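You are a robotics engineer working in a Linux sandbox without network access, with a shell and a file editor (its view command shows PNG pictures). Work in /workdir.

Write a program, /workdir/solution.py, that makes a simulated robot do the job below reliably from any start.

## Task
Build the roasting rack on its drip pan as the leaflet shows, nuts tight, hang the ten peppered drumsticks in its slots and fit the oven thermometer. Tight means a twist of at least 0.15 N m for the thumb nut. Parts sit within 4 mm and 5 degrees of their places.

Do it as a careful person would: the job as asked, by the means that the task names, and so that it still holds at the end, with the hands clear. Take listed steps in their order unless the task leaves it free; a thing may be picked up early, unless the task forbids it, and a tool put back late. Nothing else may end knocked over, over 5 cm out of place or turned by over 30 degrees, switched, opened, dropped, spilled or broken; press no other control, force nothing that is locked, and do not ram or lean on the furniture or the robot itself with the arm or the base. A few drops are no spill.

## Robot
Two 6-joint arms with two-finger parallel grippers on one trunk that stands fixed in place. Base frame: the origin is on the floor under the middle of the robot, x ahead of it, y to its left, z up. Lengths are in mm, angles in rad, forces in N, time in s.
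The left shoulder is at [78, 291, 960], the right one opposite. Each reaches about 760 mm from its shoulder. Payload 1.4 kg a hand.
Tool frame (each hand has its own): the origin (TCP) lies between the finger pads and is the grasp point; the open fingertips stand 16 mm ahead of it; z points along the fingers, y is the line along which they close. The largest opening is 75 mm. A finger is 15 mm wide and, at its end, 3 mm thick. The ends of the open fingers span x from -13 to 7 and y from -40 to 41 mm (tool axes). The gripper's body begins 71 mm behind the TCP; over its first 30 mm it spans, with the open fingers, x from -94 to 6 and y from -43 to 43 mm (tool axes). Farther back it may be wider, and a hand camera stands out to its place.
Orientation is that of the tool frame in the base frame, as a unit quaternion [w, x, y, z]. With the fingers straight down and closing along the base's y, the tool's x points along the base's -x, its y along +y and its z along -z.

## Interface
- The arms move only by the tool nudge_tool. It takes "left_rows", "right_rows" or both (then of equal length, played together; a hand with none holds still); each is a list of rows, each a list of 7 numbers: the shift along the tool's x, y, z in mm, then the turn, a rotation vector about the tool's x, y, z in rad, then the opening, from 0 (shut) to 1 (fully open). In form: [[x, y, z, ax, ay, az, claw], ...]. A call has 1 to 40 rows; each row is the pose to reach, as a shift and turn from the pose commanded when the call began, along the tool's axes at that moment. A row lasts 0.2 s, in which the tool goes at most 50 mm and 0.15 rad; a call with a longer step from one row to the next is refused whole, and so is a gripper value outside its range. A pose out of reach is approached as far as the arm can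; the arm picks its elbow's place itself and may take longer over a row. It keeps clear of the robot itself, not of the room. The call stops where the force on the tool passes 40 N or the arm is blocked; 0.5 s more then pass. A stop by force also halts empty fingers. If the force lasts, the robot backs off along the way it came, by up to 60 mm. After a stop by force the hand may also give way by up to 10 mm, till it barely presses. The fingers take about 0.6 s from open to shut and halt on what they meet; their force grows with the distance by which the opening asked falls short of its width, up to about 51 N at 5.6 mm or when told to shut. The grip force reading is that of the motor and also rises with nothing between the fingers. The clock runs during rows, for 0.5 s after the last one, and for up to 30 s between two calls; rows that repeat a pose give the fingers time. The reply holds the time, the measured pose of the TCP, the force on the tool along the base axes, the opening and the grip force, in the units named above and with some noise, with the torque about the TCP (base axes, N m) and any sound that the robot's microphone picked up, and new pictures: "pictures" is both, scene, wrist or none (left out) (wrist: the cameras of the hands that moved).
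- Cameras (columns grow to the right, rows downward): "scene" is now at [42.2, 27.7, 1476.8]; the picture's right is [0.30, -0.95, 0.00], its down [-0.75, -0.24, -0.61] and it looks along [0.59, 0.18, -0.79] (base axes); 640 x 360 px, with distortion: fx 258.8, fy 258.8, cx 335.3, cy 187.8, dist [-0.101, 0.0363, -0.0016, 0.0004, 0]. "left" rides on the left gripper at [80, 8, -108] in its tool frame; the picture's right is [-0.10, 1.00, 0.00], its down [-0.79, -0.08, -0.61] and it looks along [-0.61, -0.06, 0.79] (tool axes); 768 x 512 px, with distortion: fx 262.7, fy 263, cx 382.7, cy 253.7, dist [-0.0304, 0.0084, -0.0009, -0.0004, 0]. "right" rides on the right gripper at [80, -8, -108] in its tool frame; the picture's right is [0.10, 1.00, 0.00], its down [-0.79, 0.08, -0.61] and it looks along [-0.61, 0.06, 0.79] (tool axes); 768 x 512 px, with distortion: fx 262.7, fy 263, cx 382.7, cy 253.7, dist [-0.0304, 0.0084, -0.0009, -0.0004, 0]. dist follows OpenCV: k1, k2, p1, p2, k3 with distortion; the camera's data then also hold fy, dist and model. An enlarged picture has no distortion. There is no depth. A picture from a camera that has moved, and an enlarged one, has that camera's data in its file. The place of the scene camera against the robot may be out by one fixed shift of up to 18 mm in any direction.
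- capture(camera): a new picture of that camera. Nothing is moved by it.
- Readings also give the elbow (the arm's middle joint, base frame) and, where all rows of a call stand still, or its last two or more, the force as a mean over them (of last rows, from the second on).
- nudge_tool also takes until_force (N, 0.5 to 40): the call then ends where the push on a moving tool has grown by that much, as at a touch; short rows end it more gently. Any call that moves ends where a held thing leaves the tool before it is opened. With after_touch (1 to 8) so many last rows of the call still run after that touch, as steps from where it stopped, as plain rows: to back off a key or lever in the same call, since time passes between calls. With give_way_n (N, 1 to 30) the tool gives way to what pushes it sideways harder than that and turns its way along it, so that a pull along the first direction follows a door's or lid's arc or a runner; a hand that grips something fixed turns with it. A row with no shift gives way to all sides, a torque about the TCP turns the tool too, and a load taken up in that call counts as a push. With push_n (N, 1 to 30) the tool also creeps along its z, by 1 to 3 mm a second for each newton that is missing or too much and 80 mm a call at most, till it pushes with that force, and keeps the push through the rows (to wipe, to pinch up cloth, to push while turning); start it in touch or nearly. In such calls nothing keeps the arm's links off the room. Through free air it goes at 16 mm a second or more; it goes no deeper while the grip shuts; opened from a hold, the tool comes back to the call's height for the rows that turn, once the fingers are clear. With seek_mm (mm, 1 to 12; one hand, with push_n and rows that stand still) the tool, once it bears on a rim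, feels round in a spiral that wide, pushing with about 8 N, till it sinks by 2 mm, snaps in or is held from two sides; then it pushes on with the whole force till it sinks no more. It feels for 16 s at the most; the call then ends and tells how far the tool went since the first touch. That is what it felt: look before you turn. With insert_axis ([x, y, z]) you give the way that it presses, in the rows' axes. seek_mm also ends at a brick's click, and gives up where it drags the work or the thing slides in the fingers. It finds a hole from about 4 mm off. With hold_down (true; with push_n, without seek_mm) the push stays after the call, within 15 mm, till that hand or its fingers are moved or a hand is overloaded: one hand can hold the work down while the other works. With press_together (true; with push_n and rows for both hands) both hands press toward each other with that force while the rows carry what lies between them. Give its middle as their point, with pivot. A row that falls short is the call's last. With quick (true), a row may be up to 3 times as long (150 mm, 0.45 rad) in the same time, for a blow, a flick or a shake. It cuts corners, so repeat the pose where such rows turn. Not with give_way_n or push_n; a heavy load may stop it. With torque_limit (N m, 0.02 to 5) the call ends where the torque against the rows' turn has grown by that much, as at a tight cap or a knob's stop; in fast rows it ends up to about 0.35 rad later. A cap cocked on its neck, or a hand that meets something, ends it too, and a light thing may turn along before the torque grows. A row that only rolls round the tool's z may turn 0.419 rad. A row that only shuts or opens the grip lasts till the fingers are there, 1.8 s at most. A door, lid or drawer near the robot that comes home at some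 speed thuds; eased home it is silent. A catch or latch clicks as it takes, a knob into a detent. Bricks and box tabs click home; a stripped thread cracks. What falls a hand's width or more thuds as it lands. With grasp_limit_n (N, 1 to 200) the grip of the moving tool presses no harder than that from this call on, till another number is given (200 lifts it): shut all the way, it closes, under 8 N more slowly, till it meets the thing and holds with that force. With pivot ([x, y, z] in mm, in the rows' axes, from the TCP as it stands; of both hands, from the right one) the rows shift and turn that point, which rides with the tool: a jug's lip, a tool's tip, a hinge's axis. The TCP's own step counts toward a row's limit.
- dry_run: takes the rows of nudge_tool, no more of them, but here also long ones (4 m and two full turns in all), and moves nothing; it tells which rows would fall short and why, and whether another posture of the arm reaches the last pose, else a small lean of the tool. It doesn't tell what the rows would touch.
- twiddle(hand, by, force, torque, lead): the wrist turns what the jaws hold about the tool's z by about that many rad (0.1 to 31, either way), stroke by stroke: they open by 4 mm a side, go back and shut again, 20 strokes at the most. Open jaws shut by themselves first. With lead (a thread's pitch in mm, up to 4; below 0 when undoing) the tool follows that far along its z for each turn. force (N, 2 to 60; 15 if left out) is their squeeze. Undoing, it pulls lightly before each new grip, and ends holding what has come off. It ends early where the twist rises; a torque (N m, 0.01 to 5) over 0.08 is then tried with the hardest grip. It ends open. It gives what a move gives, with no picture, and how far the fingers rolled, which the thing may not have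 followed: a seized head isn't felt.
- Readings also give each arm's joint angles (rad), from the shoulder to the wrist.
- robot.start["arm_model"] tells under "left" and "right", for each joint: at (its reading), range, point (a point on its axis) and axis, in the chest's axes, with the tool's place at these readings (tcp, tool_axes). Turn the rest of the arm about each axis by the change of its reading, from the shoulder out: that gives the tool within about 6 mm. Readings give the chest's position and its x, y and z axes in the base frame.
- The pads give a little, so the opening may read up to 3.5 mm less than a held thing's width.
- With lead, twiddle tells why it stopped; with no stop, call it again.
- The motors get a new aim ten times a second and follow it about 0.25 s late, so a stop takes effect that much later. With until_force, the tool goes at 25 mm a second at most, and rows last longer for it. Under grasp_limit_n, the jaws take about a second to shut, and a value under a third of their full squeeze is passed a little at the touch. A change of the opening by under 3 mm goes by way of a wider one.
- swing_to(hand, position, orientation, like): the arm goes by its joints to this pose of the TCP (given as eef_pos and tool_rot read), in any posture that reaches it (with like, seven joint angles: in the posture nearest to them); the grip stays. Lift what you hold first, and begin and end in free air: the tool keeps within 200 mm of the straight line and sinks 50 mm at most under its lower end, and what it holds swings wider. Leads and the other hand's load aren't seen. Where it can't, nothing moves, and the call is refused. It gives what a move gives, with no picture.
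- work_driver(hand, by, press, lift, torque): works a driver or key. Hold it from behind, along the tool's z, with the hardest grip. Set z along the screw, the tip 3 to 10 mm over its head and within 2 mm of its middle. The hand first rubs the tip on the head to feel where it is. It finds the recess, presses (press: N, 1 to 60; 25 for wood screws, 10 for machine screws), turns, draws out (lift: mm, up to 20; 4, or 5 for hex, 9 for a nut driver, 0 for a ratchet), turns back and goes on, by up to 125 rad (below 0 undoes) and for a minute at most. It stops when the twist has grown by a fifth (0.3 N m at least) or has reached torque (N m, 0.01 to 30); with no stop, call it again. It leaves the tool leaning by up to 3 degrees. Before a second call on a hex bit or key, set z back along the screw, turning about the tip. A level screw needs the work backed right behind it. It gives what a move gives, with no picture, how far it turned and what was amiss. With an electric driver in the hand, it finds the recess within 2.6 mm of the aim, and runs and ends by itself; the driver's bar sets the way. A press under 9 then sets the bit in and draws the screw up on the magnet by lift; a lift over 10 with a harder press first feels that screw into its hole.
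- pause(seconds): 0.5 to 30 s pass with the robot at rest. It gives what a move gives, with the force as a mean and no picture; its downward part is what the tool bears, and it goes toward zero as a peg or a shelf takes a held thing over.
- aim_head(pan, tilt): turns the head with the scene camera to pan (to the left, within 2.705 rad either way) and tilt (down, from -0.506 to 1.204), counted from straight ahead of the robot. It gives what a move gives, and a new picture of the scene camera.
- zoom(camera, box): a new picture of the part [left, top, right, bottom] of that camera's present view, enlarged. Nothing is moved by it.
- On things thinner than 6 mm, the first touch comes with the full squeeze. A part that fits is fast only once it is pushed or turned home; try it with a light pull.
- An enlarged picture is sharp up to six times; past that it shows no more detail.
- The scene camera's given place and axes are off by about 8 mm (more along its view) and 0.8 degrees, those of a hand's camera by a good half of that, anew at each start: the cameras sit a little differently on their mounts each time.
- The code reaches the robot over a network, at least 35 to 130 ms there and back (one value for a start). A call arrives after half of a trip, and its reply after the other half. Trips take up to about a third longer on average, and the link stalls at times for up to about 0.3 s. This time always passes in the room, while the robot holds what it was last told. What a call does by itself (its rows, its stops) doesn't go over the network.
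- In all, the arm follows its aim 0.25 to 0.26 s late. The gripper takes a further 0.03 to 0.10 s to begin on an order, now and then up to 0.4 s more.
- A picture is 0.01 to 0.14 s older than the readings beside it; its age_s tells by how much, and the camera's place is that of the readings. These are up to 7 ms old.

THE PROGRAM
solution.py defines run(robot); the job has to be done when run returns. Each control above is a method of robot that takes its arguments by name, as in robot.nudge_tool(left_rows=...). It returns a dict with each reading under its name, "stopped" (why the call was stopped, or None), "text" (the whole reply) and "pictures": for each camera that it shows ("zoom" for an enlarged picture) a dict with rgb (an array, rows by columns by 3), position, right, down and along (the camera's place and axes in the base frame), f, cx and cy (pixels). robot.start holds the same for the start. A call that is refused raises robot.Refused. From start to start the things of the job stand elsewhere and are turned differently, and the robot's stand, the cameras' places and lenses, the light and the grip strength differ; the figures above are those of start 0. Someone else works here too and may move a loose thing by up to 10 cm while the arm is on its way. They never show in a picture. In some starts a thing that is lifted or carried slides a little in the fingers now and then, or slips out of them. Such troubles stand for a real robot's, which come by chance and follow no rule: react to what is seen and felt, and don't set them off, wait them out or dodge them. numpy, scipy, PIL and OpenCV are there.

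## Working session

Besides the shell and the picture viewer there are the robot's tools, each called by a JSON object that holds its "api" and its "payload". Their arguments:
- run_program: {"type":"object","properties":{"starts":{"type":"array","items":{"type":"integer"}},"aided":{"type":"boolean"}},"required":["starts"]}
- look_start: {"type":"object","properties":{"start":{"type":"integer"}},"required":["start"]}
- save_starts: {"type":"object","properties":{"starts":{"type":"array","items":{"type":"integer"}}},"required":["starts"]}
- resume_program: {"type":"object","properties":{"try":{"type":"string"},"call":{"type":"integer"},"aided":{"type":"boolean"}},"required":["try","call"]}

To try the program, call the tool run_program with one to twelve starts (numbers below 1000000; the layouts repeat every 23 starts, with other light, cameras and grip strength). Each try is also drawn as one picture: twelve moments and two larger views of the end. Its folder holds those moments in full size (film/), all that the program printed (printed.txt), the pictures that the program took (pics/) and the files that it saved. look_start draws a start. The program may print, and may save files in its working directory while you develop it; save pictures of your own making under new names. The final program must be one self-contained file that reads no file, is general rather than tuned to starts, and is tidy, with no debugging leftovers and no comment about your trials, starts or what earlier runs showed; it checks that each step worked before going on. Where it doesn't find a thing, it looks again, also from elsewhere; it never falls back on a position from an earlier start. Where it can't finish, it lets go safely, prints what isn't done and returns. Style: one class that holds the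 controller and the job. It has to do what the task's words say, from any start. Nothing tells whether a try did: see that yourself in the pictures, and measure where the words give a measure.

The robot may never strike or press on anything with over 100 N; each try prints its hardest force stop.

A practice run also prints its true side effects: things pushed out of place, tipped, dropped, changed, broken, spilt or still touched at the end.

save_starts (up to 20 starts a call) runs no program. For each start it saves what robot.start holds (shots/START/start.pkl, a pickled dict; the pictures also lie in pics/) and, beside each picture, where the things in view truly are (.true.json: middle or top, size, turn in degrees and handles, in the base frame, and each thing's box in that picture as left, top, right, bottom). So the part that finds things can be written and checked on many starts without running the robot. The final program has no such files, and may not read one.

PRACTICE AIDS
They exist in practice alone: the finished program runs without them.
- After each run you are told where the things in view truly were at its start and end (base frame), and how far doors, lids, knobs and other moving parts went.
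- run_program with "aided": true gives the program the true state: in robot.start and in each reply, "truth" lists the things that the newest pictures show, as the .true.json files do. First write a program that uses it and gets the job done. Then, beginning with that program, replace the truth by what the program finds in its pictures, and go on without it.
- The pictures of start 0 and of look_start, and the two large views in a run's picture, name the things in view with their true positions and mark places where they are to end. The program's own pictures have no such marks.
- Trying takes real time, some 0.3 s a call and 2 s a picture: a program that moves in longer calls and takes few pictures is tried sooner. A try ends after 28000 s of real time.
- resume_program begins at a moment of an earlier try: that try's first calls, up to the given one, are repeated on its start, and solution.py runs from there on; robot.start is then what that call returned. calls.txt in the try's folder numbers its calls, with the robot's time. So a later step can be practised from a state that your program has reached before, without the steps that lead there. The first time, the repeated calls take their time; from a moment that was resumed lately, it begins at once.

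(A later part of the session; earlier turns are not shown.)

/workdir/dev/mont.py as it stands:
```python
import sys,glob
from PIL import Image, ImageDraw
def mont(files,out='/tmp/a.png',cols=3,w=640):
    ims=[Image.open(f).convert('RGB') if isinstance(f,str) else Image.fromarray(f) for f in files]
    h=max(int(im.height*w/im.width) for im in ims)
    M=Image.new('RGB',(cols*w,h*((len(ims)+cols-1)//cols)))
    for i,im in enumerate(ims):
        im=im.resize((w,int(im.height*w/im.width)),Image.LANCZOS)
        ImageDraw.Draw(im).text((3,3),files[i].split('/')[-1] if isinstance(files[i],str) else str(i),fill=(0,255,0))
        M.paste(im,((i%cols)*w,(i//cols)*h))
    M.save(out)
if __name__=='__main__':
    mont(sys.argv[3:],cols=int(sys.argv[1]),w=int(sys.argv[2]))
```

```bash
cd /workdir/dev; cat dbg.py x11.py mk.py load.py t31.py; ls ../runs | tail -30
```

```text
import pickle, base64, zlib, time, traceback, os
np.set_printoptions(precision=1,suppress=True,linewidth=170)
LAY={0: [440, 495, 635, -286], 1: [440, 395, 609, -346], 2: [440, 495, 635, -196], 3: [440, 395, 619, -311], 4: [440, 445, 530, -255], 5: [490, 495, 289, -444], 6: [390, 395, 541, -346], 7: [390, 495, 269, -222], 8: [490, 395, 669, -457], 9: [490, 395, 657, -372], 10: [490, 345, 781, -470], 11: [490, 345, 324, -424], 12: [490, 295, 326, -383], 13: [490, 395, 496, -505], 14: [440, 345, 269, -382], 15: [490, 295, 571, -380], 16: [490, 345, 766, -437], 17: [490, 395, 683, -329], 18: [390, 445, 606, -130], 19: [490, 345, 670, -356], 20: [440, 395, 568, -503], 21: [490, 395, 338, -317], 22: [390, 445, 557, -348]}
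LAST=['']
def _logged(f):
    def g(*a,**k):
        r=f(*a,**k); LAST[0]='%d %.2f'%(r.hits,r.share); return r
    return g
fit_edges=_logged(fit_edges); refit=_logged(refit)
class TimeUp(BaseException): pass
class Debug(RackBuilder):
    cap=1e9; keeping=True
    def layout(s):
        k=np.array([v for nm in('plate','therm') for v in ([t['centre'] for t in s.truth if nm in t['name']]+[[np.nan]*3])[0][:2]])
        n=min(LAY,key=lambda n:np.nansum(np.abs(k-LAY[n]))); return n if np.nansum(np.abs(k-LAY[n]))<6 else -1
    def __init__(s,robot):
        s.n=0; s.t=0; s.tag=''; s.pending=[]; s.logf=open('log.txt','w'); os.makedirs('v',exist_ok=True); s.truth={}; s.true_pan=None
        if robot.start['t']<1:
            RackBuilder.__init__(s,robot)
            for t in s.truth:
                if 'plate' in t['name']: s.true_pan=np.array([t['centre'][0],t['centre'][1]-365,0])
        s.robot=robot; s.troubles=(Trouble,robot.Refused)
        for st in RESUME:
            st=pickle.loads(zlib.decompress(base64.b64decode(st)))
            if all(np.linalg.norm(st['arms'][h].read[:3,3]-robot.start[h+'_eef_pos'])<1.5 for h in HANDS) and abs(st['t']-robot.start['t'])<60:
                s.__dict__.update(st); s.note(robot.start); s.say('resumed at',s.n)
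                for p in s.parts: p.kind=globals()[p.kind.upper()]
                break
        else:
            assert not RESUME or robot.start['t']<1,'no state'
    def say(s,*a):
        print('[%d %.0fs]'%(s.n,s.t),*a,file=s.logf,flush=True)
    def note(s,r):
        s.t=r.get('t',s.t)
        if r.get('truth'): s.truth=r['truth']
        return RackBuilder.note(s,r)
    def call(s,control,**k):
        s.flush()
        if s.t>s.cap: raise TimeUp
        try: r=RackBuilder.call(s,control,**k)
        except s.robot.Refused as e: s.say('  REFUSED',control,str(e)[:200]); raise
        s.n+=1
        extra=[l[:230] for l in r['text'].split('\n') if l and not l.startswith(('t:','left_','right_','chest','head','left joints allow','right joints allow','picture','Picture'))]
        if control not in('capture','zoom','aim_head') and (r.get('stopped') or extra): s.say('  !',control,extra or r.get('stopped'))
        return r
    def keep(s,v,cam):
        if s.keeping: s.pending.append((v,cam,s.n,s.tag))
        return v
    def flush(s):
        for v,cam,n,tag in s.pending:
            d=dict(png=cv2.imencode('.jpg',v.image[...,::-1],[1,95])[1],focal=v.focal,centre=v.centre,pose=v.pose,cam=cam,tag=tag,t=s.t,gains=s.gains[cam],mask=None if v.mask is None else cv2.imencode('.png',v.mask)[1])
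            if cam in HANDS: a=s.arms[cam]; d.update(tool=s.tool(cam),width=a.width,hold=None if a.part is None else (a.part.kind.name,inverse(s.tool(cam))@s.held(cam)))
            d['parts']=[(p.kind.name,p.pose) for p in s.parts if p.pose is not None]; d['extra']=getattr(v,'extra',[])
            pickle.dump(d,open('v/%04d.pkl'%n,'wb'))
        s.pending=[]
    def mark(s,kind,pose):
        if s.pending: s.pending[-1][0].extra=getattr(s.pending[-1][0],'extra',[])+[(kind.name,pose)]
    def picture(s,c): return s.keep(RackBuilder.picture(s,c),c)
    def enlarged(s,c,*a,**k): return s.keep(RackBuilder.enlarged(s,c,*a,**k),c)
    def panorama(s,*a,**k): return s.keep(RackBuilder.panorama(s,*a,**k),'scene')
    def desc(s,k,p): return '%s t%.0f y%.0f'%(middle_of(k,p).round(1),np.arccos(np.clip(p[2,2],-1,1))/DEG,np.arctan2(p[1,2],p[0,2])/DEG)
    def hl(s,T): return 'h%d l%d r%d'%(heading_of(T)/DEG,np.arctan2(-T[2,0],-T[2,2])/DEG,np.arcsin(T[2,1])/DEG)
    def overview(s,kinds):
        RackBuilder.overview(s,kinds)
        for k in kinds: s.say('stock',k.name,' '.join(s.desc(k,p.pose) for p in s.known(k)))
    def take_stock(s,view,kind,spots):
        m=s.missing(kind); RackBuilder.take_stock(s,view,kind,spots)
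        if m!=s.missing(kind) and view.image.shape[1]==768: s.say('  hand found',kind.name,s.desc(kind,s.parts[-1].pose))
    def balance(s,c,v): RackBuilder.balance(s,c,v); s.say('gains',c,(s.gains[c]*100).round())
    def follow_pan(s,m): RackBuilder.follow_pan(s,m); p=inverse(s.mat); s.say('PAN',m[:2,3],'%.2f'%(turn_of(m[:3,:3])[2]/DEG),'total',p[:2,3],'%.2f'%(turn_of(p[:3,:3])[2]/DEG))
    def face(s,p): return s.keep(RackBuilder.face(s,p),'scene')
    def reclaim(s,k,g): s.say('  reclaim?'); RackBuilder.reclaim(s,k,g)
    def aim_hand(s,p,*a):
        h=RackBuilder.aim_hand(s,p,*a); s.say('  aim_hand',np.round(p),h); return h
    def fit(s,kind,place):
        s.tag=kind.name; s.say('STEP',kind.name,place[:3,3]); RackBuilder.fit(s,kind,place)
    def pick_up(s,move):
        part=move.part
        s.say('PICK',move.hand,part.kind.name,s.desc(part.kind,part.pose),'at',move.height,'d%.0f'%np.linalg.norm(placed(part.pose,[move.height*UP])[0]-move.tool[:3,3]),s.hl(move.tool),'->',move.place[:3,3].round(),'t%d'%(np.arccos(np.clip(move.place[2,2],-1,1))/DEG),s.hl(move.end))
        r=RackBuilder.pick_up(s,move); s.rep(move.hand,'  picked %s'%r); return r
    def close_look(s,hand,part):
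        r=RackBuilder.close_look(s,hand,part); s.say('  close',r,s.desc(part.kind,part.pose)); return r
    def check_hold(s,hand,*a,**k):
        h=inverse(s.tool(hand))@s.held(hand); v=RackBuilder.check_hold(s,hand,*a,**k); p=s.arms[hand].hold; d=difference(p,h); kind=s.arms[hand].part.kind
        s.mark(kind,s.tool(hand)@p); s.say('  hold',LAST[0],d[:3],d[3:]/DEG,'w',s.arms[hand].width,'tilt %.1f'%(np.arccos(np.clip((s.tool(hand)@p)[2,2],-1,1))/DEG)); return v
    def straightened(s,hand,goal,tool):
        r=RackBuilder.straightened(s,hand,goal,tool); s.say('  straight',s.hl(tool),'->',s.hl(r),'askew %.1f'%(np.arccos(min(1,(r@s.arms[hand].hold)[2,2]))/DEG),'kn',knuckle_of(s.arms[hand].hold)); return r
    def plumb(s,hand,tool,a,b,*r,**k):
        A=s.arms[hand]; pt=A.hold[:,3]; p0=((s.tool(hand)-tool)@pt)[:3]
        RackBuilder.plumb(s,hand,tool,a,b,*r,**k)
        if b<a: s.say('  plumb %.0f>%.0f'%(a,b),'aim',(tool@pt)[:2],'from',p0,'to',((s.tool(hand)-tool)@pt)[:3],'F',A.force.round())
    def sight_mouth(s,hand,view,place):
        p=RackBuilder.sight_mouth(s,hand,view,place); s.say('  mouth',LAST[0],(p-place)[:3,3])
        if s.pending: s.pending[-1][0].extra=[('mouth '+s.arms[hand].part.kind.name,p)]
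        return p
    def true(s,name,near=None):
        out=[(placed(s.mat,[np.array(t['centre'])-s.true_pan])[0].round(1).tolist(),t['yaw'],t['tilt']) for t in s.truth if name in t['name']] if s.true_pan is not None else []
        return out if near is None else sorted(out,key=lambda o:np.linalg.norm(o[0]-near))[:1]
    def sight_plate(s,hand,view):
        pose=s.held(hand); r=RackBuilder.sight_plate(s,hand,view); p=s.held(hand); d=difference(p,pose); s.mark(PLATE,p)
        s.say('  plate',LAST[0],p[:3,3],(turn_of(p[:3,:3])/DEG*100).round()/100,'moved',d[:3],d[3:]/DEG,'top %.1f'%(r[:,2].max()-923)); return r
    def sight_fitted(s,part,camera,view):
        f=RackBuilder.sight_fitted(s,part,camera,view); s.mark(part.kind,f.pose); d=difference(f.pose,part.pose)
        s.say('  fitted',part.kind.name,camera,'%.2f'%f.score,f.pose[:3,3],'off',d[:3],d[3:]/DEG,'TRUE',s.true(part.kind.name,part.pose[:3,3])); return f
    def learn_errors(s,hand,slopes,fit):
        T=s.tool(hand); RackBuilder.learn_errors(s,hand,slopes,fit); d=difference(s.tool(hand),T)
        s.say('  look',hand,fit.hits,'%.2f'%fit.share,d[:3],d[3:]/DEG)
    def look(s,hand,*a,**k):
        v=RackBuilder.look(s,hand,*a,**k)
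        if not v.matched: s.say('  look',hand,'UNMATCHED')
        return v
    def settle(s,hand,goal,tol,tips=((0,0,10),),**k):
        n=s.n; RackBuilder.settle(s,hand,goal,tol,tips,**k)
        if tol and s.n-n>1: s.say('  settle',s.n-n,(placed(s.tool(hand),tips)-placed(goal,tips))[0])
    def recover(s):
        tb=traceback.format_exc().split('\n'); s.say('RECOVER',tb[-2],[l.split(', in ')[-1] for l in tb if ', in ' in l]); RackBuilder.recover(s)
    def stroke_plan(s,nut,seat):
        p=RackBuilder.stroke_plan(s,nut,seat); s.say('  strokes',p.hand,'lean %d from %d span %d'%(p.lean/DEG,p.first/DEG,(p.first-p.last)/DEG)); return p
    def run_down(s,plan,nut):
        s.rounds=[]; z=nut.pose[2,3]
        try: RackBuilder.run_down(s,plan,nut)
        finally: s.say('  run %.1f>%.1f'%(z,nut.pose[2,3]),' | '.join(s.rounds[::2]),'BACK',' | '.join(s.rounds[1::2][-2:]))
    def test_stroke(s,plan,idle=None):
        s.rounds=[]; r=RackBuilder.test_stroke(s,plan,idle); s.say('  test','idle' if idle is None else (r[-1]-idle[len(r)-1]).round(2),' | '.join(s.rounds[:-1])); return r
    def go_round(s,plan,start,end,step,**k):
        RackBuilder.go_round(s,plan,start,end,step,**k); a=s.arms[plan.hand]; tool=s.tool(plan.hand)
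        aside=np.linalg.norm((tool - nut_holds(plan.seat, heading_of(tool), plan.lean))[:2] @ [-2, 0, 9, 1])
        s.rounds.append('T%d l%.0f a%.0f w%.0f'%(a.torque[2]*100,(heading_of(tool)-end+np.pi)%(2*np.pi)/DEG-180,aside,a.width))
    def rep(s,hand,tag,goal=None):
        a=s.arms[hand]; T=s.tool(hand); d=None if goal is None else difference(T,goal)
        s.say(tag,hand,T[:3,3],*(() if goal is None else ('off',d[:3],d[3:]/DEG)),'F',a.force,'w',a.width)
    def checkpoint(s,name):
        s.call('pause',seconds=0.5)
        st={k:v for k,v in s.__dict__.items() if k not in('robot','logf','pending','truth','troubles','cap')}
        for p in s.parts: p.kind=p.kind.name
        blob=pickle.dumps(st)
        for p in s.parts: p.kind=globals()[p.kind.upper()]
        open('cp_%s.txt'%name,'w').write(base64.b64encode(zlib.compress(blob)).decode()); s.say('CHECKPOINT',name,s.n)
    def steps(s,steps):
        for kind,place in steps:
            if not s.done(kind,place): s.insist(s.fit,kind,place)
def run(robot):
    t0=time.time(); s=Debug(robot)
    try: experiment(s)
    except TimeUp: s.say('TIME UP')
    except Exception:
        s.say(traceback.format_exc()); print(traceback.format_exc()[-300:])
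    s.flush(); s.say('END real %.0f cpu %.0f'%(time.time()-t0,time.process_time()))
def experiment(s):
    s.say('layout',s.layout()); s.cap=3700
    fit=s.fit; made=set()
    def fit_with_checkpoints(kind,goal):
        name={'nut':'plate','drumstick':'nuts','thermometer':'hung'}.get(kind.name)
        if name and name not in made: made.add(name); s.__dict__.pop('fit'); s.checkpoint(name); s.fit=fit_with_checkpoints
        fit(kind,goal)
    s.fit=fit_with_checkpoints
    try: s.work()
    finally:
        s.cap=1e9; s.face(RACK); s.say('FINAL',s.true('drum'),s.true('therm'),s.true('nut'),s.true('leg'),s.true('plate')); print([k.name for k,g in STEPS if not s.done(k,g)])
import sys,glob
src=''.join(open(f).read() for f in sorted(glob.glob('/workdir/src/[a-y]_*.py')))
if len(sys.argv)==1: out=src+open('/workdir/src/z_run.py').read()
else:
    st=[open(f).read() for p in sys.argv[2:] for f in glob.glob('/workdir/runs/'+p)]
    out=src+'RESUME=%r\n'%st+open('/workdir/dev/dbg.py').read()+open('/workdir/dev/'+sys.argv[1]).read()
compile(out,'solution.py','exec'); open('/workdir/solution.py','w').write(out)
import time; print(time.strftime('%H:%M'),len(out.split('\n')),'lines')
import glob,pickle,sys,json,time
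sys.path.insert(0,'/workdir/dev')
from mont import mont
_src=''.join(open(f).read() for f in sorted(glob.glob('/workdir/src/[a-y]_*.py')))
exec(compile(_src,'src','exec'))
np.set_printoptions(precision=2,suppress=True,linewidth=170)
def truth0(s):
    return json.load(open(f'/workdir/shots/{s}/pics/000_scene.true.json'))['things']
def dots(view,X,k=1,col=(0,255,0),im=None,r=6):
    im=cv2.resize(view.image,None,fx=k,fy=k,interpolation=cv2.INTER_CUBIC) if im is None else im
    for u in (project(view,np.asarray(X)[:,:3])+0.5)*k-0.5:
        if np.abs(u).max()<5000: cv2.circle(im,(int(round(u[0]*8)),int(round(u[1]*8))),r,col,-1,cv2.LINE_AA,3)
    return im
class Fake:
    def __init__(s,start): s.start=start; s.next=None
    def __getattr__(s,n):
        if n.startswith('__'): raise AttributeError(n)
        return lambda **k:s.next
def V(run,n):
    d=pickle.load(open(glob.glob(f'/workdir/runs/{run}/v/{n:04d}.pkl')[0],'rb')); im=np.ascontiguousarray(cv2.imdecode(d['png'],1)[...,::-1])
    v=make_view(dict(rgb=im,f=d['focal'],cx=d['centre'][0]+0.5,cy=d['centre'][1]+0.5),d['pose'],d.get('gains',1.0))
    v.__dict__.update({k:d[k] for k in d if k in('cam','tag','tool','width','t','hold','parts','extra','gains')}); v.n=n
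    if d['mask'] is not None: v.mask=cv2.imdecode(d['mask'],0)
    return v
def VS(run,tag=None):
    out=[]
    for f in sorted(glob.glob(f'/workdir/runs/{run}/v/*.pkl')):
        d=pickle.load(open(f,'rb'))
        if tag is None or tag in d['tag']: out.append((int(f[-8:-4]),d['cam'],d['tag'],round(d['focal'])))
    return out
def CP(run,name):
    import base64,zlib
    b=RackBuilder.__new__(RackBuilder); b.__dict__.update(pickle.loads(zlib.decompress(base64.b64decode(open(glob.glob(f'/workdir/runs/{run}/cp_{name}.txt')[0]).read()))))
    for p in getattr(b,'parts',[]): p.kind=globals()[p.kind.upper()]
    return b
def label(v,im=None):
    im=(v.image if im is None else im).copy(); cv2.putText(im,'%d %s'%(v.n,v.tag),(30,22),0,0.7,(0,255,0),2); return im
def outline_on(v,kind,pose,im,col=(0,255,0),k=1):
    return dots(v,edges_at(pose,kind.outline(placed(inverse(pose),[v.pose[:3,3]])[0],2.5)),k,col,im,r=6)
def drawn(v):
    im=v.image.copy()
    for name,p in v.parts: outline_on(v,globals()[name.upper()],p,im)
    if getattr(v,'hold',None): outline_on(v,globals()[v.hold[0].upper()],v.tool@v.hold[1],im,(0,255,255))
    for name,p in getattr(v,'extra',[]):
        if name.startswith('mouth'):
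            k=globals()[name[6:].upper()]; m=shifted(p,k.depth*UP); dots(v,edges_at(m,k.mouth(placed(inverse(m),[v.pose[:3,3]])[0],1.5)),1,(255,0,255),im); continue
        outline_on(v,globals()[name.upper()],p,im,(255,0,255))
    return label(v,im)
def PICS(run):
    import os
    from PIL import Image
    d=f'/workdir/runs/{run}/'; fs=sorted((f for f in os.listdir(d+'pics') if f.endswith('.png') and not f.startswith('000')),key=lambda f:int(f.split('_')[0]))
    calls=[l.split() for l in open(d+'calls.txt') if l.split()[-1] in('aim_head','zoom','capture')]
    assert len(fs)==len(calls),(len(fs),len(calls))
    idx={int(c[0]):f for c,f in zip(calls,fs)}
    def get(n):
        p=json.load(open(d+'pics/'+idx[n][:-4]+'.json')); p['rgb']=np.array(Image.open(d+'pics/'+idx[n]).convert('RGB')); return p
    return idx,get
from load import *
run=sys.argv[1]; ims=[]
for a in sys.argv[3:]:
    if ':' in a: run,a=a.split(':')
    im=drawn(V(run,int(a))); k=min(640/im.shape[1],427/im.shape[0]); im=cv2.resize(im,None,fx=k,fy=k,interpolation=cv2.INTER_AREA)
    ims.append(cv2.copyMakeBorder(im,0,427,0,640,0)[:427,:640])
c=int(sys.argv[2])
while len(ims)%c: ims.append(ims[0]*0)
cv2.imwrite('/tmp/a.png',np.vstack([np.hstack(ims[i:i+c]) for i in range(0,len(ims),c)])[...,::-1])
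017_start33
017_start35
017_start39
017_start40
017_start41
018_start20
018_start21
018_start22
018_start48
018_start49
018_start52
018_start54
018_start57
018_start59
018_start60
018_start61
018_start65
019_start16
020_start46
020_start50
020_start51
020_start53
020_start55
020_start56
020_start58
020_start62
020_start63
020_start64
020_start77
020_start88
```

```bash
cd /workdir/runs; for d in 020_start*; do echo "== $d"; grep -E "RECOVER|Trouble|FINAL|Stopped|built" $d/log.txt | cut -c1-220 | head -24; done
```

```text
== 020_start46
[838 1818s] RECOVER <run_path>.Trouble: a drumstick sits 4.1 mm off its place ['insist', 'fit_with_checkpoints', 'fit', 'fit', 'hang_drumstick', 'confirm']
[916 1960s] RECOVER <run_path>.Trouble: a drumstick sits 3.1 mm off its place ['insist', 'fit_with_checkpoints', 'fit', 'fit', 'hang_drumstick', 'confirm']
[1021 2151s] RECOVER <run_path>.Trouble: a drumstick sits 3.6 mm off its place ['insist', 'fit_with_checkpoints', 'fit', 'fit', 'hang_drumstick', 'confirm']
[1099 2296s] RECOVER <run_path>.Trouble: the pan has been pushed ['insist', 'fit_with_checkpoints', 'fit', 'fit', 'hang_drumstick', 'confirm', 'rack_view', 'survey']
[1112 2338s] RECOVER <run_path>.Trouble: the fingers shut to 0.0 mm on a thermometer ['insist', 'fit_with_checkpoints', 'fit', 'fit', 'push_in', 'bring', 'pick_up', 'pick_up']
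[1157 2458s] RECOVER <run_path>.Trouble: no free way for the left arm ['insist', 'fit_with_checkpoints', 'fit', 'fit', 'push_in', 'bring', 'set_down', 'travel', 'route', 'route']
[1175 2533s] RECOVER <run_path>.Trouble: no free way for the left arm ['insist', 'fit_with_checkpoints', 'fit', 'fit', 'push_in', 'bring', 'set_down', 'travel', 'route', 'route']
[1339 2858s] RECOVER <run_path>.Trouble: no drumstick is in sight ['insist', 'fit_with_checkpoints', 'fit', 'fit', 'hang_drumstick', 'bring', 'next_move']
[1417 3005s] RECOVER <run_path>.Trouble: no drumstick is in sight ['insist', 'fit_with_checkpoints', 'fit', 'fit', 'hang_drumstick', 'bring', 'next_move']
[1491 3146s] RECOVER <run_path>.Trouble: no drumstick is in sight ['insist', 'fit_with_checkpoints', 'fit', 'fit', 'hang_drumstick', 'bring', 'next_move']
[1569 3289s] RECOVER <run_path>.Trouble: no drumstick is in sight ['insist', 'fit_with_checkpoints', 'fit', 'fit', 'hang_drumstick', 'bring', 'next_move']
[1645 3429s] RECOVER <run_path>.Trouble: no drumstick is in sight ['insist', 'fit_with_checkpoints', 'fit', 'fit', 'hang_drumstick', 'bring', 'next_move']
[1721 3570s] RECOVER <run_path>.Trouble: no drumstick is in sight ['insist', 'fit_with_checkpoints', 'fit', 'fit', 'hang_drumstick', 'bring', 'next_move']
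[1787 3705s] FINAL [([107.9, 45.2, 858.0], -38.0, 0), ([-53.2, 42.8, 858.0], -91.0, 0), ([54.8, 45.7, 858.0], -83.0, 0), ([-0.1, 43.2, 858.0], -94.0, 0), ([-107.2, 43.3, 858.0], -45.0, 0), ([105.0, -44.1, 858.0], 34.0, 0
== 020_start50
[622 1360s] RECOVER <run_path>.Trouble: the fingers miss a nut ['insist', 'fit_with_checkpoints', 'fit', 'fit', 'tighten', 'run_down', 'run_down', 'check_nut_grip']
[637 1391s] RECOVER <run_path>.Trouble: the fingers miss a nut ['insist', 'fit_with_checkpoints', 'fit', 'fit', 'tighten', 'run_down', 'run_down', 'check_nut_grip']
[652 1421s] RECOVER <run_path>.Trouble: the fingers miss a nut ['insist', 'fit_with_checkpoints', 'fit', 'fit', 'tighten', 'run_down', 'run_down', 'check_nut_grip']
[684 1485s] RECOVER <run_path>.Trouble: no free way for the right arm ['insist', 'fit_with_checkpoints', 'fit', 'fit', 'push_in', 'bring', 'pick_up', 'pick_up', 'travel', 'route', 'route']
[686 1492s] RECOVER <run_path>.Trouble: no free way for the right arm ['insist', 'fit_with_checkpoints', 'fit', 'fit', 'push_in', 'bring', 'pick_up', 'pick_up', 'travel', 'route', 'route']
[688 1499s] RECOVER <run_path>.Trouble: no free way for the right arm ['insist', 'fit_with_checkpoints', 'fit', 'fit', 'push_in', 'bring', 'pick_up', 'pick_up', 'travel', 'route', 'route']
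[690 1508s] RECOVER <run_path>.Trouble: no free way for the right arm ['insist', 'fit_with_checkpoints', 'fit', 'fit', 'push_in', 'bring', 'pick_up', 'pick_up', 'travel', 'route', 'route']
[692 1514s] RECOVER <run_path>.Trouble: no free way for the right arm ['insist', 'fit_with_checkpoints', 'fit', 'fit', 'push_in', 'bring', 'pick_up', 'pick_up', 'travel', 'route', 'route']
[694 1522s] RECOVER <run_path>.Trouble: no free way for the right arm ['insist', 'fit_with_checkpoints', 'fit', 'fit', 'push_in', 'bring', 'pick_up', 'pick_up', 'travel', 'route', 'route']
[696 1532s] RECOVER <run_path>.Trouble: no free way for the right arm ['insist', 'fit_with_checkpoints', 'fit', 'fit', 'push_in', 'bring', 'pick_up', 'pick_up', 'travel', 'route', 'route']
[700 1556s] RECOVER <run_path>.Trouble: the right arm was stopped: it cannot get there ['insist', 'fit_with_checkpoints', 'fit', 'fit', 'push_in', 'bring', 'pick_up', 'pick_up', 'travel', 'follow', 'send']
[703 1564s] FINAL [([-141.0, 202.0, 766.0], 94.0, 93), ([-66.0, 202.0, 766.0], 87.0, 93), ([-2.0, 202.0, 766.0], 92.0, 93), ([72.0, 202.0, 766.0], 86.0, 93), ([135.0, 202.0, 766.0], 93.0, 93), ([-140.0, -202.0, 766.0], -
== 020_start51
[131 261s] RECOVER <run_path>.Trouble: a pose is out of the left arm's reach ['insist', 'fit_with_checkpoints', 'fit', 'fit', 'push_in', 'mate', 'glide', 'travel']
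[241 476s] RECOVER <run_path>.Trouble: a leg slipped out of the fingers ['insist', 'fit_with_checkpoints', 'fit', 'fit', 'push_in', 'bring', 'pick_up', 'pick_up', 'check_grip']
[307 567s] RECOVER <run_path>.Trouble: a leg is no longer where it was ['insist', 'fit_with_checkpoints', 'fit', 'fit', 'push_in', 'bring', 'pick_up', 'pick_up', 'close_look', 'close_look']
[338 603s] RECOVER <run_path>.Trouble: a leg is no longer where it was ['insist', 'fit_with_checkpoints', 'fit', 'fit', 'push_in', 'bring', 'pick_up', 'pick_up', 'close_look', 'close_look']
[377 652s] RECOVER <run_path>.Trouble: a leg is no longer where it was ['insist', 'fit_with_checkpoints', 'fit', 'fit', 'push_in', 'bring', 'pick_up', 'pick_up', 'close_look', 'close_look']
[427 732s] RECOVER <run_path>.Trouble: the pan has been pushed ['insist', 'fit_with_checkpoints', 'fit', 'fit', 'find', 'look', 'look', 'survey']
[481 814s] RECOVER <run_path>.Trouble: the pan has been pushed ['insist', 'fit_with_checkpoints', 'fit', 'fit', 'fit_plate', 'bring', 'pick_up', 'pick_up', 'close_look', 'close_look', 'look', 'look', 'survey']
[488 827s] RECOVER <run_path>.Trouble: the pan has been pushed ['insist', 'fit_with_checkpoints', 'fit', 'fit', 'fit_plate', 'bring', 'pick_up', 'pick_up', 'close_look', 'close_look', 'look', 'look', 'survey']
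[654 1125s] RECOVER <run_path>.Trouble: the fingers miss a nut ['insist', 'fit_with_checkpoints', 'fit', 'fit', 'tighten', 'run_down', 'run_down', 'check_nut_grip']
[671 1161s] RECOVER <run_path>.Trouble: the fingers miss a nut ['insist', 'fit_with_checkpoints', 'fit', 'fit', 'tighten', 'run_down', 'run_down', 'check_nut_grip']
[688 1196s] RECOVER <run_path>.Trouble: the fingers miss a nut ['insist', 'fit_with_checkpoints', 'fit', 'fit', 'tighten', 'run_down', 'run_down', 'check_nut_grip']
[705 1231s] RECOVER <run_path>.Trouble: the fingers miss a nut ['insist', 'fit_with_checkpoints', 'fit', 'fit', 'tighten', 'run_down', 'run_down', 'check_nut_grip']
[722 1266s] RECOVER <run_path>.Trouble: the fingers miss a nut ['insist', 'fit_with_checkpoints', 'fit', 'fit', 'tighten', 'run_down', 'run_down', 'check_nut_grip']
[738 1299s] RECOVER <run_path>.Trouble: the fingers miss a nut ['insist', 'fit_with_checkpoints', 'fit', 'fit', 'tighten', 'run_down', 'run_down', 'check_nut_grip']
[755 1334s] RECOVER <run_path>.Trouble: the fingers miss a nut ['insist', 'fit_with_checkpoints', 'fit', 'fit', 'tighten', 'run_down', 'run_down', 'check_nut_grip']
[772 1370s] RECOVER <run_path>.Trouble: the fingers miss a nut ['insist', 'fit_with_checkpoints', 'fit', 'fit', 'tighten', 'run_down', 'run_down', 'check_nut_grip']
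[778 1380s] FINAL [([-136.5, 234.8, 766.0], 96.0, 93), ([-61.5, 237.2, 766.0], 89.0, 93), ([3.5, 239.5, 766.0], 94.0, 93), ([77.4, 242.8, 766.0], 88.0, 93), ([140.4, 245.1, 766.0], 95.0, 93), ([-120.7, -167.1, 766.0], -9
== 020_start53
[518 1170s] RECOVER <run_path>.Trouble: no nut is within reach ['insist', 'fit_with_checkpoints', 'fit', 'fit', 'push_in', 'bring', 'next_move', 'clearing_move']
[823 1732s] RECOVER <run_path>.Trouble: a drumstick is no longer where it was ['insist', 'fit_with_checkpoints', 'fit', 'fit', 'hang_drumstick', 'bring', 'pick_up', 'pick_up', 'close_look', 'close_look']
[1075 2187s] RECOVER <run_path>.Trouble: a drumstick is not in its place ['insist', 'fit_with_checkpoints', 'fit', 'fit', 'hang_drumstick', 'confirm']
[1092 2196s] RECOVER <run_path>.Trouble: no drumstick is within reach ['insist', 'fit_with_checkpoints', 'fit', 'fit', 'hang_drumstick', 'bring', 'next_move', 'clearing_move']
[1142 2278s] RECOVER <run_path>.Trouble: a drumstick sits 3.8 mm off its place ['insist', 'fit_with_checkpoints', 'fit', 'fit', 'hang_drumstick', 'confirm']
[1154 2294s] RECOVER <run_path>.Trouble: a drumstick sits 4.4 mm off its place ['insist', 'fit_with_checkpoints', 'fit', 'fit', 'reclaim', 'reclaim', 'confirm']
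[1184 2344s] RECOVER <run_path>.Trouble: a drumstick sits 3.6 mm off its place ['insist', 'fit_with_checkpoints', 'fit', 'fit', 'hang_drumstick', 'confirm']
[1212 2385s] RECOVER <run_path>.Trouble: no drumstick is within reach ['insist', 'fit_with_checkpoints', 'fit', 'fit', 'hang_drumstick', 'bring', 'next_move', 'clearing_move']
[1321 2583s] RECOVER <run_path>.Trouble: no drumstick is in sight ['insist', 'fit_with_checkpoints', 'fit', 'fit', 'hang_drumstick', 'bring', 'next_move']
[1403 2735s] RECOVER <run_path>.Trouble: no drumstick is in sight ['insist', 'fit_with_checkpoints', 'fit', 'fit', 'hang_drumstick', 'bring', 'next_move']
[1485 2883s] RECOVER <run_path>.Trouble: no drumstick is in sight ['insist', 'fit_with_checkpoints', 'fit', 'fit', 'hang_drumstick', 'bring', 'next_move']
[1563 3028s] RECOVER <run_path>.Trouble: no drumstick is in sight ['insist', 'fit_with_checkpoints', 'fit', 'fit', 'hang_drumstick', 'bring', 'next_move']
[1645 3173s] RECOVER <run_path>.Trouble: no drumstick is in sight ['insist', 'fit_with_checkpoints', 'fit', 'fit', 'hang_drumstick', 'bring', 'next_move']
[1723 3315s] RECOVER <run_path>.Trouble: no drumstick is in sight ['insist', 'fit_with_checkpoints', 'fit', 'fit', 'hang_drumstick', 'bring', 'next_move']
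[1805 3462s] RECOVER <run_path>.Trouble: no drumstick is in sight ['insist', 'fit_with_checkpoints', 'fit', 'fit', 'hang_drumstick', 'bring', 'next_move']
[1809 3469s] FINAL [([109.8, 44.6, 858.0], -39.0, 0), ([-53.5, 48.1, 858.0], -74.0, 0), ([55.7, 44.4, 858.0], -91.0, 0), ([4.7, 43.4, 858.0], -95.0, 0), ([-51.9, -43.9, 858.0], -102.0, 0), ([-106.3, 43.0, 858.0], 45.0, 0
== 020_start55
[302 559s] RECOVER <run_path>.Trouble: a nut is no longer where it was ['insist', 'fit_with_checkpoints', 'fit', 'fit', 'push_in', 'bring', 'pick_up', 'pick_up', 'close_look', 'close_look']
[968 2178s] RECOVER <run_path>.Trouble: a drumstick is no longer where it was ['insist', 'fit_with_checkpoints', 'fit', 'fit', 'hang_drumstick', 'bring', 'pick_up', 'pick_up', 'close_look', 'close_look']
[993 2218s] RECOVER <run_path>.Trouble: no free way for the right arm ['insist', 'fit_with_checkpoints', 'fit', 'fit', 'hang_drumstick', 'glide', 'travel', 'route', 'route']
[1020 2266s] RECOVER <run_path>.Trouble: no free way for the right arm ['insist', 'fit_with_checkpoints', 'fit', 'fit', 'hang_drumstick', 'glide', 'travel', 'route', 'route']
[1048 2314s] RECOVER <run_path>.Trouble: no free way for the right arm ['insist', 'fit_with_checkpoints', 'fit', 'fit', 'hang_drumstick', 'glide', 'travel', 'route', 'route']
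[1067 2354s] RECOVER <run_path>.Trouble: no free way for the right arm ['insist', 'fit_with_checkpoints', 'fit', 'fit', 'hang_drumstick', 'glide', 'travel', 'route', 'route']
[1217 2631s] RECOVER <run_path>.Trouble: a drumstick sits 15.6 mm off its place ['insist', 'fit_with_checkpoints', 'fit', 'fit', 'hang_drumstick', 'confirm']
[1241 2673s] RECOVER <run_path>.Trouble: no drumstick is within reach ['insist', 'fit_with_checkpoints', 'fit', 'fit', 'hang_drumstick', 'bring', 'next_move', 'clearing_move']
[1332 2861s] RECOVER <run_path>.Trouble: no drumstick is in sight ['insist', 'fit_with_checkpoints', 'fit', 'fit', 'hang_drumstick', 'bring', 'next_move']
[1387 3005s] RECOVER <run_path>.Trouble: a thermometer is no longer where it was ['insist', 'fit_with_checkpoints', 'fit', 'fit', 'push_in', 'bring', 'pick_up', 'pick_up', 'close_look', 'close_look']
[1459 3166s] RECOVER <run_path>.Trouble: a thermometer is no longer where it was ['insist', 'fit_with_checkpoints', 'fit', 'fit', 'push_in', 'bring', 'pick_up', 'pick_up', 'close_look', 'close_look']
[1545 3443s] RECOVER <run_path>.Trouble: a thermometer is no longer where it was ['insist', 'fit_with_checkpoints', 'fit', 'fit', 'push_in', 'bring', 'pick_up', 'pick_up', 'close_look', 'close_look']
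[1573 3522s] RECOVER <run_path>.Trouble: a thermometer is no longer where it was ['insist', 'fit_with_checkpoints', 'fit', 'fit', 'push_in', 'bring', 'pick_up', 'pick_up', 'close_look', 'close_look']
[1592 3583s] RECOVER <run_path>.Trouble: a thermometer is no longer where it was ['insist', 'fit_with_checkpoints', 'fit', 'fit', 'push_in', 'bring', 'pick_up', 'pick_up', 'close_look', 'close_look']
[1625 3684s] RECOVER <run_path>.Trouble: a thermometer is no longer where it was ['insist', 'fit_with_checkpoints', 'fit', 'fit', 'push_in', 'bring', 'pick_up', 'pick_up', 'close_look', 'close_look']
[1641 3710s] FINAL [([107.0, 47.0, 858.0], -37.0, 0), ([0.0, 44.0, 858.0], -88.0, 0), ([56.0, 46.0, 858.0], -60.0, 0), ([-53.0, 46.0, 858.0], -92.0, 0), ([-106.0, -41.0, 858.0], -61.0, 0), ([107.0, -46.0, 858.0], 36.0, 0
== 020_start56
[224 408s] RECOVER <run_path>.Trouble: no leg is within reach ['insist', 'fit_with_checkpoints', 'fit', 'fit', 'push_in', 'bring', 'next_move', 'clearing_move']
[237 412s] RECOVER <run_path>.Trouble: no leg is within reach ['insist', 'fit_with_checkpoints', 'fit', 'fit', 'push_in', 'bring', 'next_move', 'clearing_move']
[250 418s] RECOVER <run_path>.Trouble: no leg is within reach ['insist', 'fit_with_checkpoints', 'fit', 'fit', 'push_in', 'bring', 'next_move', 'clearing_move']
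[263 423s] RECOVER <run_path>.Trouble: no leg is within reach ['insist', 'fit_with_checkpoints', 'fit', 'fit', 'push_in', 'bring', 'next_move', 'clearing_move']
[294 467s] RECOVER <run_path>.Trouble: a leg is no longer where it was ['insist', 'fit_with_checkpoints', 'fit', 'fit', 'push_in', 'bring', 'pick_up', 'pick_up', 'close_look', 'close_look']
[313 484s] RECOVER <run_path>.Trouble: a leg is no longer where it was ['insist', 'fit_with_checkpoints', 'fit', 'fit', 'push_in', 'bring', 'pick_up', 'pick_up', 'close_look', 'close_look']
[389 647s] RECOVER <run_path>.Trouble: no leg is in sight ['insist', 'fit_with_checkpoints', 'fit', 'fit', 'push_in', 'bring', 'next_move']
[482 810s] RECOVER <run_path>.Trouble: no leg is within reach ['insist', 'fit_with_checkpoints', 'fit', 'fit', 'push_in', 'bring', 'next_move', 'clearing_move']
[546 956s] RECOVER <run_path>.Trouble: no leg is in sight ['insist', 'fit_with_checkpoints', 'fit', 'fit', 'push_in', 'bring', 'next_move']
[569 978s] RECOVER <run_path>.Trouble: a leg is no longer where it was ['insist', 'fit_with_checkpoints', 'fit', 'fit', 'push_in', 'bring', 'pick_up', 'pick_up', 'close_look', 'close_look']
[598 1008s] RECOVER <run_path>.Trouble: a leg is no longer where it was ['insist', 'fit_with_checkpoints', 'fit', 'fit', 'push_in', 'bring', 'pick_up', 'pick_up', 'close_look', 'close_look']
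[633 1053s] RECOVER <run_path>.Trouble: a leg is no longer where it was ['insist', 'fit_with_checkpoints', 'fit', 'fit', 'push_in', 'bring', 'pick_up', 'pick_up', 'close_look', 'close_look']
[710 1214s] RECOVER <run_path>.Trouble: no leg is in sight ['insist', 'fit_with_checkpoints', 'fit', 'fit', 'push_in', 'bring', 'next_move']
[733 1238s] RECOVER <run_path>.Trouble: a leg is no longer where it was ['insist', 'fit_with_checkpoints', 'fit', 'fit', 'push_in', 'bring', 'pick_up', 'pick_up', 'close_look', 'close_look']
[798 1372s] RECOVER <run_path>.Trouble: no leg is in sight ['insist', 'fit_with_checkpoints', 'fit', 'fit', 'push_in', 'bring', 'next_move']
[802 1378s] FINAL [([-142.0, 203.0, 766.0], 94.0, 93), ([-67.0, 203.0, 766.0], 87.0, 93), ([-2.0, 203.0, 766.0], 92.0, 93), ([72.0, 203.0, 766.0], 86.0, 93), ([135.0, 203.0, 766.0], 93.0, 93), ([-140.0, -199.0, 766.0], -
== 020_start58
[67 118s] RECOVER <run_path>.Trouble: the pan has been pushed ['insist', 'fit_with_checkpoints', 'fit', 'fit', 'push_in', 'mate', 'check_hold', 'check_hold', 'look', 'look', 'look', 'look', 'survey']
[96 156s] RECOVER <run_path>.Trouble: a leg is no longer where it was ['insist', 'fit_with_checkpoints', 'fit', 'fit', 'push_in', 'bring', 'pick_up', 'pick_up', 'close_look', 'close_look']
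[120 187s] RECOVER <run_path>.Trouble: the fingers shut to 0.0 mm on a leg ['insist', 'fit_with_checkpoints', 'fit', 'fit', 'push_in', 'bring', 'pick_up', 'pick_up']
[141 208s] RECOVER <run_path>.Trouble: a leg is no longer where it was ['insist', 'fit_with_checkpoints', 'fit', 'fit', 'push_in', 'bring', 'pick_up', 'pick_up', 'close_look', 'close_look']
[165 230s] RECOVER <run_path>.Trouble: a leg is no longer where it was ['insist', 'fit_with_checkpoints', 'fit', 'fit', 'push_in', 'bring', 'pick_up', 'pick_up', 'close_look', 'close_look']
[184 247s] RECOVER <run_path>.Trouble: a leg is no longer where it was ['insist', 'fit_with_checkpoints', 'fit', 'fit', 'push_in', 'bring', 'pick_up', 'pick_up', 'close_look', 'close_look']
[198 254s] RECOVER <run_path>.Trouble: no leg is within reach ['insist', 'fit_with_checkpoints', 'fit', 'fit', 'push_in', 'bring', 'next_move', 'clearing_move']
[240 310s] RECOVER <run_path>.Trouble: a leg is no longer where it was ['insist', 'fit_with_checkpoints', 'fit', 'fit', 'push_in', 'bring', 'pick_up', 'pick_up', 'close_look', 'close_look']
[244 318s] FINAL [([-125.9, 205.4, 766.0], 97.0, 93), ([-50.8, 208.5, 766.0], 90.0, 93), ([14.2, 210.8, 766.0], 95.0, 93), ([88.2, 213.0, 766.0], 89.0, 93), ([151.3, 215.2, 766.0], 95.0, 93), ([-110.4, -195.8, 766.0], -8
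== 020_start62
[99 200s] RECOVER <run_path>.Trouble: a pose is out of the right arm's reach ['insist', 'fit_with_checkpoints', 'fit', 'fit', 'push_in', 'mate', 'glide', 'travel']
[737 1699s] RECOVER <run_path>.Trouble: the fingers miss a nut ['insist', 'fit_with_checkpoints', 'fit', 'fit', 'tighten', 'run_down', 'run_down', 'check_nut_grip']
[753 1732s] RECOVER <run_path>.Trouble: the fingers miss a nut ['insist', 'fit_with_checkpoints', 'fit', 'fit', 'tighten', 'run_down', 'run_down', 'check_nut_grip']
[892 1995s] RECOVER <run_path>.Trouble: a drumstick is no longer where it was ['insist', 'fit_with_checkpoints', 'fit', 'fit', 'hang_drumstick', 'bring', 'pick_up', 'pick_up', 'close_look', 'close_look']
[1080 2317s] RECOVER <run_path>.Trouble: a drumstick sits 4.8 mm off its place ['insist', 'fit_with_checkpoints', 'fit', 'fit', 'hang_drumstick', 'confirm']
[1103 2356s] RECOVER <run_path>.Trouble: no drumstick is within reach ['insist', 'fit_with_checkpoints', 'fit', 'fit', 'hang_drumstick', 'bring', 'next_move', 'clearing_move']
[1121 2375s] RECOVER <run_path>.Trouble: a drumstick is no longer where it was ['insist', 'fit_with_checkpoints', 'fit', 'fit', 'hang_drumstick', 'bring', 'pick_up', 'pick_up', 'close_look', 'close_look']
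[1167 2442s] RECOVER <run_path>.Trouble: a drumstick sits 3.4 mm off its place ['insist', 'fit_with_checkpoints', 'fit', 'fit', 'hang_drumstick', 'confirm']
[1204 2537s] RECOVER <run_path>.Trouble: the fingers shut to 0.0 mm on a thermometer ['insist', 'fit_with_checkpoints', 'fit', 'fit', 'push_in', 'bring', 'pick_up', 'pick_up']
[1220 2549s] RECOVER <run_path>.Trouble: no thermometer is within reach ['insist', 'fit_with_checkpoints', 'fit', 'fit', 'push_in', 'bring', 'next_move', 'clearing_move']
[1233 2563s] RECOVER <run_path>.Trouble: no thermometer is within reach ['insist', 'fit_with_checkpoints', 'fit', 'fit', 'push_in', 'bring', 'next_move', 'clearing_move']
[1251 2616s] RECOVER <run_path>.Trouble: a thermometer is no longer where it was ['insist', 'fit_with_checkpoints', 'fit', 'fit', 'push_in', 'bring', 'pick_up', 'pick_up', 'close_look', 'close_look']
[1270 2668s] RECOVER <run_path>.Trouble: no thermometer is within reach ['insist', 'fit_with_checkpoints', 'fit', 'fit', 'push_in', 'bring', 'next_move', 'clearing_move']
[1288 2695s] RECOVER <run_path>.Trouble: no thermometer is within reach ['insist', 'fit_with_checkpoints', 'fit', 'fit', 'push_in', 'bring', 'next_move', 'clearing_move']
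[1309 2754s] RECOVER <run_path>.Trouble: a thermometer is no longer where it was ['insist', 'fit_with_checkpoints', 'fit', 'fit', 'push_in', 'bring', 'pick_up', 'pick_up', 'close_look', 'close_look']
[1350 2822s] RECOVER <run_path>.Trouble: no thermometer is within reach ['insist', 'fit_with_checkpoints', 'fit', 'fit', 'push_in', 'bring', 'next_move', 'clearing_move']
[1354 2832s] FINAL [([106.0, 43.0, 858.0], -38.0, 0), ([1.0, 47.0, 858.0], -85.0, 0), ([55.0, 44.0, 858.0], -68.0, 0), ([-53.0, 45.0, 858.0], -91.0, 0), ([-53.0, -43.0, 858.0], -109.0, 0), ([-107.0, 46.0, 858.0], 45.0, 0
== 020_start63
[558 1246s] RECOVER <run_path>.Trouble: the fingers miss a nut ['insist', 'fit_with_checkpoints', 'fit', 'fit', 'tighten', 'run_down', 'run_down', 'check_nut_grip']
[589 1307s] RECOVER <run_path>.Trouble: the right arm was stopped: it cannot get there ['insist', 'fit_with_checkpoints', 'fit', 'fit', 'push_in', 'bring', 'pick_up', 'pick_up', 'slide', 'follow', 'send']
[720 1584s] RECOVER <run_path>.Trouble: no nut is within reach ['insist', 'fit_with_checkpoints', 'fit', 'fit', 'push_in', 'bring', 'next_move', 'clearing_move']
[1104 2276s] RECOVER <run_path>.Trouble: a drumstick sits 3.2 mm off its place ['insist', 'fit_with_checkpoints', 'fit', 'fit', 'hang_drumstick', 'confirm']
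[1218 2445s] FINAL [([106.4, 44.6, 858.0], -39.0, 0), ([0.4, 42.9, 858.0], -85.0, 0), ([53.5, 43.3, 858.0], -54.0, 0), ([-54.6, 44.5, 858.0], -93.0, 0), ([-107.6, 45.2, 858.0], -62.0, 0), ([106.7, -45.4, 858.0], 35.0, 0)
== 020_start64
[533 1183s] RECOVER <run_path>.Trouble: the fingers miss a nut ['insist', 'fit_with_checkpoints', 'fit', 'fit', 'tighten', 'run_down', 'run_down', 'check_nut_grip']
[678 1495s] RECOVER <run_path>.Trouble: the fingers miss a nut ['insist', 'fit_with_checkpoints', 'fit', 'fit', 'tighten', 'run_down', 'run_down', 'check_nut_grip']
[816 1760s] RECOVER <run_path>.Trouble: a drumstick sits 2.9 mm off its place ['insist', 'fit_with_checkpoints', 'fit', 'fit', 'hang_drumstick', 'confirm']
[952 1995s] RECOVER <run_path>.Trouble: a drumstick sits 3.2 mm off its place ['insist', 'fit_with_checkpoints', 'fit', 'fit', 'hang_drumstick', 'confirm']
[1130 2280s] FINAL [([-107.3, 44.3, 858.0], -45.0, 0), ([1.7, 45.8, 858.0], -88.0, 0), ([107.7, 48.4, 858.0], -35.0, 0), ([-53.3, 43.1, 858.0], -92.0, 0), ([53.7, 46.6, 858.0], -90.0, 0), ([106.3, -42.6, 858.0], 36.0, 0)
== 020_start77
[763 1528s] RECOVER <run_path>.Trouble: the fingers miss a nut ['insist', 'fit_with_checkpoints', 'fit', 'fit', 'tighten', 'run_down', 'run_down', 'check_nut_grip']
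[779 1560s] RECOVER <run_path>.Trouble: the fingers miss a nut ['insist', 'fit_with_checkpoints', 'fit', 'fit', 'tighten', 'run_down', 'run_down', 'check_nut_grip']
[796 1594s] RECOVER <run_path>.Trouble: the fingers miss a nut ['insist', 'fit_with_checkpoints', 'fit', 'fit', 'tighten', 'run_down', 'run_down', 'check_nut_grip']
[848 1709s] RECOVER <run_path>.Trouble: no nut is within reach ['insist', 'fit_with_checkpoints', 'fit', 'fit', 'push_in', 'bring', 'next_move', 'clearing_move']
[1106 2200s] RECOVER <run_path>.Trouble: a drumstick is not in its place ['insist', 'fit_with_checkpoints', 'fit', 'fit', 'hang_drumstick', 'confirm']
[1236 2408s] RECOVER <run_path>.Trouble: a drumstick sits 23.3 mm off its place ['insist', 'fit_with_checkpoints', 'fit', 'fit', 'hang_drumstick', 'confirm']
[1260 2451s] RECOVER <run_path>.Trouble: a drumstick sits 4.1 mm off its place ['insist', 'fit_with_checkpoints', 'fit', 'fit', 'hang_drumstick', 'confirm']
[1291 2504s] RECOVER <run_path>.Trouble: a drumstick is no longer where it was ['insist', 'fit_with_checkpoints', 'fit', 'fit', 'hang_drumstick', 'bring', 'pick_up', 'pick_up', 'close_look', 'close_look']
[1321 2532s] RECOVER <run_path>.Trouble: a drumstick is no longer where it was ['insist', 'fit_with_checkpoints', 'fit', 'fit', 'hang_drumstick', 'bring', 'pick_up', 'pick_up', 'close_look', 'close_look']
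[1341 2545s] RECOVER <run_path>.Trouble: no drumstick is within reach ['insist', 'fit_with_checkpoints', 'fit', 'fit', 'hang_drumstick', 'bring', 'next_move', 'clearing_move']
[1375 2591s] RECOVER <run_path>.Trouble: no drumstick is within reach ['insist', 'fit_with_checkpoints', 'fit', 'fit', 'hang_drumstick', 'bring', 'next_move', 'clearing_move']
[1410 2635s] RECOVER <run_path>.Trouble: no drumstick is within reach ['insist', 'fit_with_checkpoints', 'fit', 'fit', 'hang_drumstick', 'bring', 'next_move', 'clearing_move']
[1436 2662s] RECOVER <run_path>.Trouble: no drumstick is within reach ['insist', 'fit_with_checkpoints', 'fit', 'fit', 'hang_drumstick', 'bring', 'next_move', 'clearing_move']
[1462 2687s] RECOVER <run_path>.Trouble: no drumstick is within reach ['insist', 'fit_with_checkpoints', 'fit', 'fit', 'hang_drumstick', 'bring', 'next_move', 'clearing_move']
[1488 2713s] RECOVER <run_path>.Trouble: no drumstick is within reach ['insist', 'fit_with_checkpoints', 'fit', 'fit', 'hang_drumstick', 'bring', 'next_move', 'clearing_move']
[1492 2721s] FINAL [([108.0, 45.0, 858.0], -38.0, 0), ([0.0, 46.0, 858.0], -90.0, 0), ([53.0, 45.0, 858.0], -72.0, 0), ([-52.0, 46.0, 858.0], -91.0, 0), ([-108.0, 113.0, 774.0], -90.0, 82), ([-108.0, 42.0, 858.0], 41.0, 
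== 020_start88
[108 216s] RECOVER <run_path>.Trouble: a pose is out of the right arm's reach ['insist', 'fit_with_checkpoints', 'fit', 'fit', 'push_in', 'mate', 'glide', 'travel']
[794 1826s] RECOVER <run_path>.Trouble: the right arm was stopped: it cannot get there ['insist', 'fit_with_checkpoints', 'fit', 'fit', 'tighten', 'test_stroke', 'test_stroke', 'go_round', 'go_round', 'follow', 'send']
[872 1981s] RECOVER <run_path>.Trouble: a drumstick sits 2.8 mm off its place ['insist', 'fit_with_checkpoints', 'fit', 'fit', 'hang_drumstick', 'confirm']
[956 2138s] RECOVER <run_path>.Trouble: a drumstick sits 7.8 mm off its place ['insist', 'fit_with_checkpoints', 'fit', 'fit', 'hang_drumstick', 'confirm']
[981 2182s] RECOVER <run_path>.Trouble: a drumstick sits 3.4 mm off its place ['insist', 'fit_with_checkpoints', 'fit', 'fit', 'hang_drumstick', 'confirm']
[1008 2233s] RECOVER <run_path>.Trouble: a drumstick is no longer where it was ['insist', 'fit_with_checkpoints', 'fit', 'fit', 'hang_drumstick', 'bring', 'pick_up', 'pick_up', 'close_look', 'close_look']
[1036 2272s] RECOVER <run_path>.Trouble: no free way for the right arm ['insist', 'fit_with_checkpoints', 'fit', 'fit', 'hang_drumstick', 'glide', 'travel', 'route', 'route']
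[1069 2326s] RECOVER <run_path>.Trouble: no free way for the right arm ['insist', 'fit_with_checkpoints', 'fit', 'fit', 'hang_drumstick', 'glide', 'travel', 'route', 'route']
[1264 2605s] RECOVER <run_path>.Trouble: a drumstick is no longer where it was ['insist', 'fit_with_checkpoints', 'fit', 'fit', 'hang_drumstick', 'bring', 'pick_up', 'pick_up', 'close_look', 'close_look']
[1394 2813s] RECOVER <run_path>.Trouble: a drumstick sits 3.6 mm off its place ['insist', 'fit_with_checkpoints', 'fit', 'fit', 'hang_drumstick', 'confirm']
[1427 2873s] RECOVER <run_path>.Trouble: a drumstick sits 4.2 mm off its place ['insist', 'fit_with_checkpoints', 'fit', 'fit', 'hang_drumstick', 'confirm']
[1458 2928s] RECOVER <run_path>.Trouble: a drumstick sits 4.1 mm off its place ['insist', 'fit_with_checkpoints', 'fit', 'fit', 'hang_drumstick', 'confirm']
[1721 3271s] FINAL [([109.9, 43.7, 858.0], -40.0, 0), ([1.8, 44.7, 858.0], -72.0, 0), ([55.9, 44.2, 858.0], -49.0, 0), ([-51.2, 44.2, 858.0], -90.0, 0), ([-49.6, -44.8, 858.0], -87.0, 0), ([58.4, -42.8, 858.0], 74.0, 0),
```

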